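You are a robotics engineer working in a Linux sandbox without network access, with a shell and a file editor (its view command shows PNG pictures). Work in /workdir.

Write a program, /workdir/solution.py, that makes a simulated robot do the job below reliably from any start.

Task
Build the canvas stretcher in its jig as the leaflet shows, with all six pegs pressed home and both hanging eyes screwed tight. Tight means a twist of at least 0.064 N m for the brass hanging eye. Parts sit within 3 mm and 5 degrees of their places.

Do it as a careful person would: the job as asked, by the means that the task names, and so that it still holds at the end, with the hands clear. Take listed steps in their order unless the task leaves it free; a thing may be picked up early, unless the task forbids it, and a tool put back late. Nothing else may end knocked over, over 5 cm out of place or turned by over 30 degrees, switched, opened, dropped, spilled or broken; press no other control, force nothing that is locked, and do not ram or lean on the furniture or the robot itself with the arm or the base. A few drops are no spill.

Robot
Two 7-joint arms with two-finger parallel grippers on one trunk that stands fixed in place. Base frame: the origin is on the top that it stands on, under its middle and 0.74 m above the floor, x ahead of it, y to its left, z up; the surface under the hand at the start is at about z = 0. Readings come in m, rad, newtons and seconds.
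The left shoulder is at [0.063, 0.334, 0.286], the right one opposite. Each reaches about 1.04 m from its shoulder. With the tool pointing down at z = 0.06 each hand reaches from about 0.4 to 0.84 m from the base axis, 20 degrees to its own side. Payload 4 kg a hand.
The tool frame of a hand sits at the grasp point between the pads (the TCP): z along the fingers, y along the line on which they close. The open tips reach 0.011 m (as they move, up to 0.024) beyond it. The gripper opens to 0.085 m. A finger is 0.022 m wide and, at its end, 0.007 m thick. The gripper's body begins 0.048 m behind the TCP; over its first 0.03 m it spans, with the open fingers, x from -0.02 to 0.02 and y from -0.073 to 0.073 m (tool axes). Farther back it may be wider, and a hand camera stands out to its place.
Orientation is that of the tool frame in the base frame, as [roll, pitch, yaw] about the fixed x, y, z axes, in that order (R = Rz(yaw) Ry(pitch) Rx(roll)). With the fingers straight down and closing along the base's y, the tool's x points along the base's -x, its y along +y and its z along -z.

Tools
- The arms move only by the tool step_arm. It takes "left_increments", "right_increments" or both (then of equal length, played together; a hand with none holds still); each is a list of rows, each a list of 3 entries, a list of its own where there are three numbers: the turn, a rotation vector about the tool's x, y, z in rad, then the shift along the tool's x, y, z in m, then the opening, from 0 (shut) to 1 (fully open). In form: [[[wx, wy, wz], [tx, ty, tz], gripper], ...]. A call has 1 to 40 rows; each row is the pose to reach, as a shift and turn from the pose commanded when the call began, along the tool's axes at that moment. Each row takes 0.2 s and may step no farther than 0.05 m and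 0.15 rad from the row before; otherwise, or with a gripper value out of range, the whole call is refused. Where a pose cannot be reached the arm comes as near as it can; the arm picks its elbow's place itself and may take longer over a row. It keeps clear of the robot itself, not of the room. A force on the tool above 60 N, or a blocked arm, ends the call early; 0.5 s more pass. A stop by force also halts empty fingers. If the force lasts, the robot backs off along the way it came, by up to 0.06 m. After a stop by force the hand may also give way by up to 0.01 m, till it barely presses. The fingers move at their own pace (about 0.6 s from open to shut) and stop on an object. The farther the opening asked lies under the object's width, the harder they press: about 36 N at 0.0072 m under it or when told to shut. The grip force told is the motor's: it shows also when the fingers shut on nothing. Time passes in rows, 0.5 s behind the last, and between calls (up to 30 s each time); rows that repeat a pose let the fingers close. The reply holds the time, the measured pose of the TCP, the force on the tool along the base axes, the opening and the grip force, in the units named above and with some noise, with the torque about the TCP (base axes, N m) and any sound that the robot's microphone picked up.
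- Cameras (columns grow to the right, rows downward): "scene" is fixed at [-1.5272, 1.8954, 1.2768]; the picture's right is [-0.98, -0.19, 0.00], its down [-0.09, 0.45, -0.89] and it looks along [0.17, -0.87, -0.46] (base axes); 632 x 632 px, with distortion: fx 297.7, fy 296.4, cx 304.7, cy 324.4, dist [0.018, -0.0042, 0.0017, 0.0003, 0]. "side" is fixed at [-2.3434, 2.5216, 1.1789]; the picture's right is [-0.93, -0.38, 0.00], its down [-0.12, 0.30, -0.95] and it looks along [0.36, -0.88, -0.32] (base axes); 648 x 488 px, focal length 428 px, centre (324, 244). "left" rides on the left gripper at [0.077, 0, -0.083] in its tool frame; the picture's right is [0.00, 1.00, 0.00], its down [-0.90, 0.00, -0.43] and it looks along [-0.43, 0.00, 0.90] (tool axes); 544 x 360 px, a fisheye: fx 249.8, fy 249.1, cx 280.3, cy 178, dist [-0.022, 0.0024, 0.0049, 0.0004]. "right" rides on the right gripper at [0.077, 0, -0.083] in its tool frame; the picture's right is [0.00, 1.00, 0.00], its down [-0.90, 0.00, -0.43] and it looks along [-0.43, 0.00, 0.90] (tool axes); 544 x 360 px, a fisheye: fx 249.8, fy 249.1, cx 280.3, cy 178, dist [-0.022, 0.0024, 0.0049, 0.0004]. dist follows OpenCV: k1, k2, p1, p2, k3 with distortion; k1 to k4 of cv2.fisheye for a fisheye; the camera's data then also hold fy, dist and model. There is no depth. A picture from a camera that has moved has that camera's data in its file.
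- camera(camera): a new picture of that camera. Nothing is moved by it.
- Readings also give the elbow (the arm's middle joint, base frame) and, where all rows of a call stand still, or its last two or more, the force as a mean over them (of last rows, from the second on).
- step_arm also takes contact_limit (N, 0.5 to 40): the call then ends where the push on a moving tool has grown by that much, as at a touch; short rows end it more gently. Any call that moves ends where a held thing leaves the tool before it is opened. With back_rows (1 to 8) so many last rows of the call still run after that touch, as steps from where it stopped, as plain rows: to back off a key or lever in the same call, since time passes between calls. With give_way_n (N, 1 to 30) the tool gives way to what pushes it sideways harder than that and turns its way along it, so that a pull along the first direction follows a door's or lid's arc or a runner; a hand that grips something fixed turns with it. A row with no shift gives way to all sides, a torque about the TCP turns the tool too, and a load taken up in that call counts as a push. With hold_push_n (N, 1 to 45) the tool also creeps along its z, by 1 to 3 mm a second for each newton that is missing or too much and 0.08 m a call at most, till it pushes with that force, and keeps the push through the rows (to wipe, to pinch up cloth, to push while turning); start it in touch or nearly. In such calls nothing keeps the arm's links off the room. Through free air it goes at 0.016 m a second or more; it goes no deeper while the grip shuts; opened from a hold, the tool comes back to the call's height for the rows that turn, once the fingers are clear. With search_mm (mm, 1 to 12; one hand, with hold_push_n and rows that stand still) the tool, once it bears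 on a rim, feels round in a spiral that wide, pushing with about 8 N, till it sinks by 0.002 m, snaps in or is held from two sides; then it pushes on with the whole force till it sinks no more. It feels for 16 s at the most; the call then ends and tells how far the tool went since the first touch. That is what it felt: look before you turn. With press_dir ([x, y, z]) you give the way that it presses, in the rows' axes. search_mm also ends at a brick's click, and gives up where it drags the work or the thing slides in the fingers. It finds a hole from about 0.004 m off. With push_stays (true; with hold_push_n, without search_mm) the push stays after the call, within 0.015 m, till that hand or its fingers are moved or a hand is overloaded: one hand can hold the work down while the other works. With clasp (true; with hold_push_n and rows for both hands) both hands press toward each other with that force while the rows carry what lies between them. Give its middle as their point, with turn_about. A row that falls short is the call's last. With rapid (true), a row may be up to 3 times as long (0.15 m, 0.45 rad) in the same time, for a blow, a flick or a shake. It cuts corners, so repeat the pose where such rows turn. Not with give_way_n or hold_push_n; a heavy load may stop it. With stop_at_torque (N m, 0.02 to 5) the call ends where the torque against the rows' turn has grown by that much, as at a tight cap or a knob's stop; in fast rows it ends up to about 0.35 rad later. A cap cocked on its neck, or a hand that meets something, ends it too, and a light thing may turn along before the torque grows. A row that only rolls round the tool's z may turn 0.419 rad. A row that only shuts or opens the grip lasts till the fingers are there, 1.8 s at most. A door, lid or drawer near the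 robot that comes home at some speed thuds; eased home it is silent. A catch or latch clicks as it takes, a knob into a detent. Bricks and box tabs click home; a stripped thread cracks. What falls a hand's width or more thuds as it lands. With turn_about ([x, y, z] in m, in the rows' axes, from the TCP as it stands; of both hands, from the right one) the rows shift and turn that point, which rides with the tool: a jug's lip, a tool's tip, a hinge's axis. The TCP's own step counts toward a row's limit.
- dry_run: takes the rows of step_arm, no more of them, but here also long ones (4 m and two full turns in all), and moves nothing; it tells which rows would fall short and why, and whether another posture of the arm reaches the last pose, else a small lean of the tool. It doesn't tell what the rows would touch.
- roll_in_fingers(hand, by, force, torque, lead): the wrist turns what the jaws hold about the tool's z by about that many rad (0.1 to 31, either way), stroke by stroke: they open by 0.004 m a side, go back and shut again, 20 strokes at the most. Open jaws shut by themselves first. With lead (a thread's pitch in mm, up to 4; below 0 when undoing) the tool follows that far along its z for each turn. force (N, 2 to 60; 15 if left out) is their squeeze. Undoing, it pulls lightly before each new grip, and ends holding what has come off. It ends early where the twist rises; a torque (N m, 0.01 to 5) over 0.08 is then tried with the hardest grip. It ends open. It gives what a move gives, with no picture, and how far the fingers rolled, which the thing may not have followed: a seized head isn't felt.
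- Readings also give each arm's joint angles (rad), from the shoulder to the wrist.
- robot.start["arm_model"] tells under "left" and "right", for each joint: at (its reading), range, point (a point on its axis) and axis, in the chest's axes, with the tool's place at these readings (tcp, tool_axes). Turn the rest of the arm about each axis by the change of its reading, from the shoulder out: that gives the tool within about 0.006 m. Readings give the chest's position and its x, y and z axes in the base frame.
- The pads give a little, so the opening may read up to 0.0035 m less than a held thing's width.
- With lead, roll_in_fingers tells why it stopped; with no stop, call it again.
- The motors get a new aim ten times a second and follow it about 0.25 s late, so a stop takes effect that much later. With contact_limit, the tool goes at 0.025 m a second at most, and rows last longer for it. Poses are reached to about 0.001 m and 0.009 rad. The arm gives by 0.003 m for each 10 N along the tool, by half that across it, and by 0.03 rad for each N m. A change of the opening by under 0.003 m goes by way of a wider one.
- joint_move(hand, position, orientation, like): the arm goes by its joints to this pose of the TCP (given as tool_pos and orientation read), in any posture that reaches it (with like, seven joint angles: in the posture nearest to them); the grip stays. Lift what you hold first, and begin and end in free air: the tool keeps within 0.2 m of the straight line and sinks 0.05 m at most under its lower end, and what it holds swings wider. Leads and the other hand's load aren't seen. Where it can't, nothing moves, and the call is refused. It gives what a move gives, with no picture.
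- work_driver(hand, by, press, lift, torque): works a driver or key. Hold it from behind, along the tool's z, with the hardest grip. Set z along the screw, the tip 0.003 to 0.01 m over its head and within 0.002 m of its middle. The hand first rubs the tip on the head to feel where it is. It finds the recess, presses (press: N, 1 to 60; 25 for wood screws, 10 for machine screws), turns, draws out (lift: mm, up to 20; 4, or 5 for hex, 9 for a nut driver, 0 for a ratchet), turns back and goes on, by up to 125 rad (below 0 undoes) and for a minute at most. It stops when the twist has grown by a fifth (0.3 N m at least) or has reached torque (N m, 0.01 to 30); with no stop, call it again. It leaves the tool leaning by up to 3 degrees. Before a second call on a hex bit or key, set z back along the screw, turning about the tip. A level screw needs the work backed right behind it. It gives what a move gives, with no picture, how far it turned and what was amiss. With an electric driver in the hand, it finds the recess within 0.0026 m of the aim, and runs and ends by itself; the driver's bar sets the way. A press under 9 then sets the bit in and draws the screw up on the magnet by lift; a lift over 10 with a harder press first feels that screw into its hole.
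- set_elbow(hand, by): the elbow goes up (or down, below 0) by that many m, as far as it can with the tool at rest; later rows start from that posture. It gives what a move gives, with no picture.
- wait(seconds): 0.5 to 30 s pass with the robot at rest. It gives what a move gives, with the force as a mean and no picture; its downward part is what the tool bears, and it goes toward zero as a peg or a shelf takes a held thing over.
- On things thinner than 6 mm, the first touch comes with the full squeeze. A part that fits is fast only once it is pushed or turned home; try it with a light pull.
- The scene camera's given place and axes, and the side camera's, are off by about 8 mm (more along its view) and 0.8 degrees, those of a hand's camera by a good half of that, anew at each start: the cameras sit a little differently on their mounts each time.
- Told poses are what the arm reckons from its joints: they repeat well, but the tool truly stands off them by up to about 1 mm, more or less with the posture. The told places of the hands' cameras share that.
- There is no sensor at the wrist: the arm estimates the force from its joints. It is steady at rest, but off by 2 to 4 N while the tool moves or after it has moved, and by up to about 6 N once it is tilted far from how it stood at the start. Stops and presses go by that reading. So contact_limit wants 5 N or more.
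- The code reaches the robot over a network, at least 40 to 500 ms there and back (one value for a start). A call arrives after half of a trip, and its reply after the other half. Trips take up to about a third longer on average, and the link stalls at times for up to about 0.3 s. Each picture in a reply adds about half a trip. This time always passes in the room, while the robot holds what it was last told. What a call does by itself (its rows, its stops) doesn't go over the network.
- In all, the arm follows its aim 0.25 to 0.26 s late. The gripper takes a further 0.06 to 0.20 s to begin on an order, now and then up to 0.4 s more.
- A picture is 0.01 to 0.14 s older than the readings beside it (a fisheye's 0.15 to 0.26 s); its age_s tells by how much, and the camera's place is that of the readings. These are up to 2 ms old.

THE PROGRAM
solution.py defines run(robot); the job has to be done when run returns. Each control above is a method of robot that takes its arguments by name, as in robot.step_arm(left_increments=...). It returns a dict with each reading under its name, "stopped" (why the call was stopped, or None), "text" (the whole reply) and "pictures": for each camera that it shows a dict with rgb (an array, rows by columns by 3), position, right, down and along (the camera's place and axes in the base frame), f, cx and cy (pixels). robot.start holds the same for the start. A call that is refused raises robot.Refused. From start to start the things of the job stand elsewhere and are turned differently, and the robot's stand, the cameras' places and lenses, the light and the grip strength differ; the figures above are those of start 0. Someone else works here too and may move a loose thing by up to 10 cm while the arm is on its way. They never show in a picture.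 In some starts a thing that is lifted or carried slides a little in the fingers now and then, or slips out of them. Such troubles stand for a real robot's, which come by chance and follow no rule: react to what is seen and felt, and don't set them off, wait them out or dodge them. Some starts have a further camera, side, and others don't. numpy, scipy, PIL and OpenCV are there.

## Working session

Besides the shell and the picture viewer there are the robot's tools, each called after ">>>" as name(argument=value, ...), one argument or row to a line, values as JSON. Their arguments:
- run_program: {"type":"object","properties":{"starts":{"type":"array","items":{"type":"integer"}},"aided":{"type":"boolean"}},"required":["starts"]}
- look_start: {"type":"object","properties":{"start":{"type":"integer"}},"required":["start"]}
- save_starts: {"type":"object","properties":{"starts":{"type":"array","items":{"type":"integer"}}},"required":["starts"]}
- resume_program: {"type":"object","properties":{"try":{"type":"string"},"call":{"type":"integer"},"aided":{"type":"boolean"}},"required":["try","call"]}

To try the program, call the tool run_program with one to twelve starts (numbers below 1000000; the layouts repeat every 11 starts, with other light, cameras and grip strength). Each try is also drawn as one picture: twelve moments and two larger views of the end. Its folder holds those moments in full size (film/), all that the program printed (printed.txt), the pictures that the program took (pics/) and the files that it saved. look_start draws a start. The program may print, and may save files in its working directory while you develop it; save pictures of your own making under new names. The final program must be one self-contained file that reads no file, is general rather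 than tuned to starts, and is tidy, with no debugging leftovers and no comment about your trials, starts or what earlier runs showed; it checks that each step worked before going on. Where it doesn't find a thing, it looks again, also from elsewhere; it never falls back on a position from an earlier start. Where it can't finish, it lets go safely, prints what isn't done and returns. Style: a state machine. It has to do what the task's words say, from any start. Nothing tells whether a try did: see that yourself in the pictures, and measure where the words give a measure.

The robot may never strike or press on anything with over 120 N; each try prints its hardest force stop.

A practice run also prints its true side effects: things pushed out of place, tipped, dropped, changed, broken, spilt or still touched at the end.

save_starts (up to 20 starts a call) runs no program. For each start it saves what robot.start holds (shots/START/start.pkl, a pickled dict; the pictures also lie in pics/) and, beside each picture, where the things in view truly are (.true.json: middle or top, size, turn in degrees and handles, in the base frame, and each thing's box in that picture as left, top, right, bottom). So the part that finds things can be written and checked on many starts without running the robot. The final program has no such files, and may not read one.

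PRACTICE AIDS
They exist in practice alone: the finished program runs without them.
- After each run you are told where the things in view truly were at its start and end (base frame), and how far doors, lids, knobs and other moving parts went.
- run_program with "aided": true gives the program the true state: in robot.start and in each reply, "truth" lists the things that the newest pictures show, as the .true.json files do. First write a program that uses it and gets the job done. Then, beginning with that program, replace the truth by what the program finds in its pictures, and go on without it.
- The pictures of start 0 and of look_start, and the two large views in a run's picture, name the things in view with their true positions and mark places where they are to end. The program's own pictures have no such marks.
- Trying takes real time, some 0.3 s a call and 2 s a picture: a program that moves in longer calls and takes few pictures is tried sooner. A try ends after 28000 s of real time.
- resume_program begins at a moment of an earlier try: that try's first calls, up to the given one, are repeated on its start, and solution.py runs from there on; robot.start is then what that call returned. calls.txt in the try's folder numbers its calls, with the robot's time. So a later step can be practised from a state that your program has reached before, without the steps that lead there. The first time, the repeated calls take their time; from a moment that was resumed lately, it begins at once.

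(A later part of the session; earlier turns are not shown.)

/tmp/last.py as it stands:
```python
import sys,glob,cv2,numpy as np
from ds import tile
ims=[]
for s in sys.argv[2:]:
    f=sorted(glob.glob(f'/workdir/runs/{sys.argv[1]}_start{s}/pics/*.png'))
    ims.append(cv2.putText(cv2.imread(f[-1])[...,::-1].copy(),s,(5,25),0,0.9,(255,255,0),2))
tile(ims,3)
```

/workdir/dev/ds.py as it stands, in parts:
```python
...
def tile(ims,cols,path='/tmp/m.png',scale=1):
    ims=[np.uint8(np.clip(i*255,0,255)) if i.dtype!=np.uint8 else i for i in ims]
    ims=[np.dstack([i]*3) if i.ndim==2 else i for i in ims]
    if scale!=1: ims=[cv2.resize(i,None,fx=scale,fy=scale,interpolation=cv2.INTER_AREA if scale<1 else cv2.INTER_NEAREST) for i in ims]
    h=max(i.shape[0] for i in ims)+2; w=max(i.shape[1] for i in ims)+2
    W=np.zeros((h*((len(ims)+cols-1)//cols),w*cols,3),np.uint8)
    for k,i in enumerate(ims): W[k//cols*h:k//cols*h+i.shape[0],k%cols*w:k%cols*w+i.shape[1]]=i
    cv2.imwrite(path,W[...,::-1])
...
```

```bash
cd /workdir && ls runs/031_start93/pics/*.png | sed 's/.*\///' | sort -n | tr '\n' ' ' | head -c 3500; echo; cat runs/031_start93/printed.txt; sed -n '100,108p;150,160p;212,230p;255,262p;290,300p;355,375p;400,410p;436,450p' runs/031_start93/calls.txt | tr '\n' ';'; cat dev/ds.py | head -70
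```

```text
000_left.png 000_right.png 000_scene.png 000_side.png 004_left.png 008_left.png 012_left.png 016_left.png 019_left.png 023_left.png 030_right.png 033_right.png 037_right.png 040_right.png 044_right.png 048_right.png 052_right.png 058_left.png 070_left.png 091_left.png 095_left.png 106_left.png 119_left.png 126_right.png 131_right.png 135_right.png 138_right.png 141_right.png 145_right.png 148_right.png 152_right.png 159_left.png 162_left.png 166_left.png 169_left.png 172_left.png 176_left.png 188_left.png 191_left.png 195_left.png 198_left.png 201_left.png 204_left.png 208_left.png 211_left.png 214_left.png 217_left.png 223_right.png 226_right.png 229_right.png 232_right.png 236_right.png 239_right.png 242_right.png 245_right.png 250_right.png 253_right.png 257_right.png 265_left.png 268_left.png 271_left.png 274_left.png 278_left.png 281_left.png 284_left.png 287_left.png 290_left.png 293_left.png 299_right.png 302_right.png 305_right.png 308_right.png 312_right.png 315_right.png 318_right.png 321_right.png 325_right.png 328_right.png 332_right.png 340_left.png 343_left.png 347_left.png 350_left.png 353_left.png 356_left.png 359_left.png 362_left.png 365_left.png 369_left.png 374_right.png 377_right.png 381_right.png 384_right.png 388_right.png 391_right.png 394_right.png 397_right.png 401_right.png 404_right.png 409_right.png 419_right.png 422_right.png 425_right.png 428_right.png 431_right.png 434_right.png 437_right.png 440_right.png 443_right.png 447_right.png 451_right.png 457_left.png 460_left.png 463_left.png 466_left.png 469_left.png 472_left.png 475_left.png 479_left.png 482_left.png 485_left.png 495_left.png 504_left.png 512_left.png 523_right.png 526_right.png 529_right.png 532_right.png 535_right.png 538_right.png 541_right.png 544_right.png 549_right.png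 552_right.png 556_right.png 563_left.png 567_left.png 570_left.png 573_left.png 576_left.png 579_left.png 582_left.png 585_left.png 588_left.png 591_left.png 598_right.png 607_right.png 616_right.png 621_left.png 631_left.png 639_left.png 643_right.png 646_right.png 650_right.png 660_right.png 673_right.png 681_right.png 684_right.png 688_right.png 698_right.png 711_right.png 719_right.png 722_right.png 726_right.png 736_right.png 747_right.png 754_right.png 758_right.png 762_right.png 771_right.png 784_right.png 791_right.png 795_right.png 799_right.png 812_right.png 827_left.png 836_right.png 839_right.png 843_right.png 855_right.png 866_right.png 873_right.png 876_right.png 880_right.png 894_right.png 898_right.png 903_right.png 913_right.png 916_right.png 919_right.png 931_right.png 934_right.png 970_right.png 974_right.png 978_right.png 988_right.png 991_right.png 995_right.png 1008_right.png 1012_right.png 1047_right.png 1050_right.png 1053_right.png 
pick: the short bar is no longer where it was
plan: no hand gets at the short bar
plan: no hand gets at the short bar
plan: no hand gets at the short bar
plan: no hand gets at the short bar
The stretcher is built: bars seated, six pegs pressed home, both eyes tight.
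100 179.5 s joint_move;101 180.8 s step_arm;102 183.4 s joint_move;103 184.5 s wait;104 184.6 s camera;105 185.7 s step_arm;106 186.9 s step_arm;107 189.4 s joint_move;108 190.5 s wait;150 281.3 s joint_move;151 282.1 s step_arm;152 283.1 s joint_move;153 283.9 s joint_move;154 284.7 s step_arm;155 298.3 s joint_move;156 300.1 s joint_move;157 301.2 s wait;158 301.2 s camera;159 305.4 s joint_move;160 306.5 s wait;212 405.1 s joint_move;213 407.1 s joint_move;214 408.2 s wait;215 408.3 s camera;216 411.0 s joint_move;217 412.1 s wait;218 412.2 s camera;219 414.9 s joint_move;220 417.1 s joint_move;221 418.2 s wait;222 418.3 s camera;223 440.9 s joint_move;224 442.6 s joint_move;225 443.5 s step_arm;226 447.0 s joint_move;227 448.2 s joint_move;228 449.3 s wait;229 449.4 s camera;230 451.7 s joint_move;255 485.9 s wait;256 486.0 s camera;257 490.6 s joint_move;258 493.1 s joint_move;259 505.8 s joint_move;260 506.9 s wait;261 506.9 s camera;262 510.0 s joint_move;290 560.8 s joint_move;291 561.9 s wait;292 562.0 s camera;293 581.9 s joint_move;294 583.6 s joint_move;295 584.4 s step_arm;296 595.1 s joint_move;297 598.1 s joint_move;298 599.2 s wait;299 599.3 s camera;300 602.7 s joint_move;355 719.4 s joint_move;356 720.4 s wait;357 720.5 s camera;358 724.9 s joint_move;359 726.0 s wait;360 726.1 s camera;361 729.4 s joint_move;362 734.0 s joint_move;363 735.1 s wait;364 735.2 s camera;365 753.5 s step_arm;366 757.4 s joint_move;367 762.5 s step_arm;368 765.3 s step_arm;369 766.5 s step_arm;370 767.9 s step_arm;371 769.8 s joint_move;372 770.9 s wait;373 771.0 s camera;374 773.1 s joint_move;375 774.2 s wait;400 809.2 s camera;401 813.1 s joint_move;402 815.7 s joint_move;403 816.8 s wait;404 816.9 s camera;405 820.5 s joint_move;406 822.2 s joint_move;407 826.0 s joint_move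;408 827.3 s joint_move;409 828.4 s wait;410 828.5 s camera;436 869.3 s wait;437 869.4 s camera;438 892.1 s joint_move;439 895.0 s joint_move;440 896.0 s joint_move;441 897.3 s step_arm;442 901.4 s joint_move;443 905.0 s joint_move;444 906.9 s joint_move;445 908.0 s wait;446 908.1 s camera;447 909.0 s step_arm;448 912.1 s step_arm;449 913.1 s step_arm;450 914.3 s step_arm;import sys; sys.path.insert(0,'/workdir/dev')
import subprocess; subprocess.run(['python3','/workdir/dev/build.py','lib'])
from lib import *
import pickle,glob,time,os
class FR:
    def __init__(s,start): s.start=start
def blockers_of(arms,h):
    o=arms['left' if h=='right' else 'right']; return np.r_[arms[h].chain.column,o.chain.body(o.posture)]
def load(run,cal=True):
    """returns views (list, each with .hand,.truth), arms"""
    L=pickle.load(open(f'/workdir/runs/{run}/log.pkl','rb')); st=L[0][2]; rd=dict(st)
    arms={h:Arm(FR(st),h,rd) for h in('left','right')}; V=[]
    cache=f'/tmp/fix_{run}.pkl'
    if cal and os.path.exists(cache):
        for h,f in pickle.load(open(cache,'rb')).items(): arms[h].camera_fix=f
    for n,k,r in L:
        if n=='camera': rd.update(r['state'])
        if n in('start','camera'):
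            for h in('left','right'):
                if h in r['pictures']:
                    v=View(r['pictures'][h],arms[h],blockers_of(arms,h)); v.hand=h; v.truth=r.get('truth'); v.start=n=='start'; V.append(v)
    return V,arms
RUNS=['013_start%d'%s for s in (13,14,15,16,17,18,19,20,22,23)]
def tile(ims,cols,path='/tmp/m.png',scale=1):
    ims=[np.uint8(np.clip(i*255,0,255)) if i.dtype!=np.uint8 else i for i in ims]
    ims=[np.dstack([i]*3) if i.ndim==2 else i for i in ims]
    if scale!=1: ims=[cv2.resize(i,None,fx=scale,fy=scale,interpolation=cv2.INTER_AREA if scale<1 else cv2.INTER_NEAREST) for i in ims]
    h=max(i.shape[0] for i in ims)+2; w=max(i.shape[1] for i in ims)+2
    W=np.zeros((h*((len(ims)+cols-1)//cols),w*cols,3),np.uint8)
    for k,i in enumerate(ims): W[k//cols*h:k//cols*h+i.shape[0],k%cols*w:k%cols*w+i.shape[1]]=i
    cv2.imwrite(path,W[...,::-1])
def truths(V):
    T=[]
    for v in V:
        for t in v.truth or []:
            if 'yaw' in t and not any(t['name']==u['name'] and np.linalg.norm(np.subtract(t['centre'],u['centre']))<0.02 for u in T): T.append(t)
    return T
def err(thing,T,name):
    c=thing.centre; t=min([t for t in T if name in t['name']],key=lambda t:np.linalg.norm(c-t['centre']))
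    dy=(np.degrees(heading(thing.pose[:3,0]))-t['yaw']+45)%90-45
    return '%s q%.2f d%s yaw%.1f tilt%.1f/%d'%(thing.kind.name,thing.quality,((c-t['centre'])*1e3).round(1),dy,np.degrees(angle(thing.pose[:3,2],Z)),t['tilt'])
def draw(v,things,scale=1):
    im=cv2.resize(v.rgb,None,fx=scale,fy=scale,interpolation=cv2.INTER_CUBIC)
    for t in things:
        P=t.kind.outline[:,:3] if t.kind.outline is not None else t.kind.balls[:,:3]
        for u in (v.project(apply(t.pose,P))+0.5)*scale-0.5: cv2.circle(im,np.int32(u*16),8,(255,0,255) if t.kind.outline is not None else (0,0,255),-1,shift=4)
    return im
KINDS={k.name:k for k in (LONG_BAR,SHORT_BAR,BRACE,PEG,EYE,*ON_SIDE.values())}
def scene_of(run):
    d=pickle.load(open(f'/tmp/sc_{run}.pkl','rb')); sc=Scene(); sc.leaflet=d['leaflet']; sc.jig=Thing(JIG,d['jig']); sc.board=Thing(PEG_BOARD,d['board'])
    sc.loose=[Thing(KINDS[n],p,q) for n,p,q in d['loose']]; return sc
def arms_of(run):
    st=pickle.load(open(f'/workdir/runs/{run}/log.pkl','rb'))[0][2]; rd=dict(st); return {h:Arm(FR(st),h,rd) for h in('left','right')}
def pics(run):
    """raw pictures in order with truth"""
    L=pickle.load(open(f'/workdir/runs/{run}/log.pkl','rb'))
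    return [list(r['pictures'].values())[0]['rgb'] for n,k,r in L if n=='camera']
def calibrated(run):
    """views (index = pic number) with the cameras calibrated as in the job"""
    cache=f'/tmp/fix_{run}.pkl'
    if not os.path.exists(cache):
        V,arms=load(run); F={}
        for h,n in (('left',7),('right',8)): F[h]=calibrate([v for v in V if v.hand==h][:n],np.zeros(6))
        pickle.dump(F,open(cache,'wb'))
    V,arms=load(run); return V[2:],arms
def state_scene(run,call):
    S=pickle.load(open(f'/workdir/runs/{run}/states.pkl','rb')); d=S[call]; K={**KINDS,'jig':JIG,'peg board':PEG_BOARD}
    sc=Scene(); t=lambda x: x and Thing(K[x[0]],x[1],x[2])
    sc.leaflet=d['leaflet']; sc.jig=t(d['jig']); sc.board=t(d['board']); sc.loose=[t(x) for x in d['loose']]; sc.hints=[t(x) for x in d['hints']]
    sc.filled={SEATS[i]:t(x) or SEATS[i] for i,x in d['filled'].items()}; sc.done={SEATS[i] for i in d['done']}
```

```bash
cd /workdir && cat > /tmp/pp.py <<'E'
import sys,glob,cv2,numpy as np
from ds import tile
ims=[]
for n in sys.argv[2:]:
    f=glob.glob(f'/workdir/runs/{sys.argv[1]}/pics/{int(n):03d}_*.png')[0]
    ims.append(cv2.putText(cv2.imread(f)[...,::-1].copy(),n,(5,25),0,0.9,(255,255,0),2))
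tile(ims,3)
E
sed -i 's/sorted(glob.glob(\(.*\)))$/sorted(glob.glob(\1),key=lambda p:int(p.split("\/")[-1].split("_")[0]))/' /tmp/last.py; dev/py /tmp/pp.py 031_start93 52 126 131 141 152 409 419 447 1053
```

```text
(no output)
```

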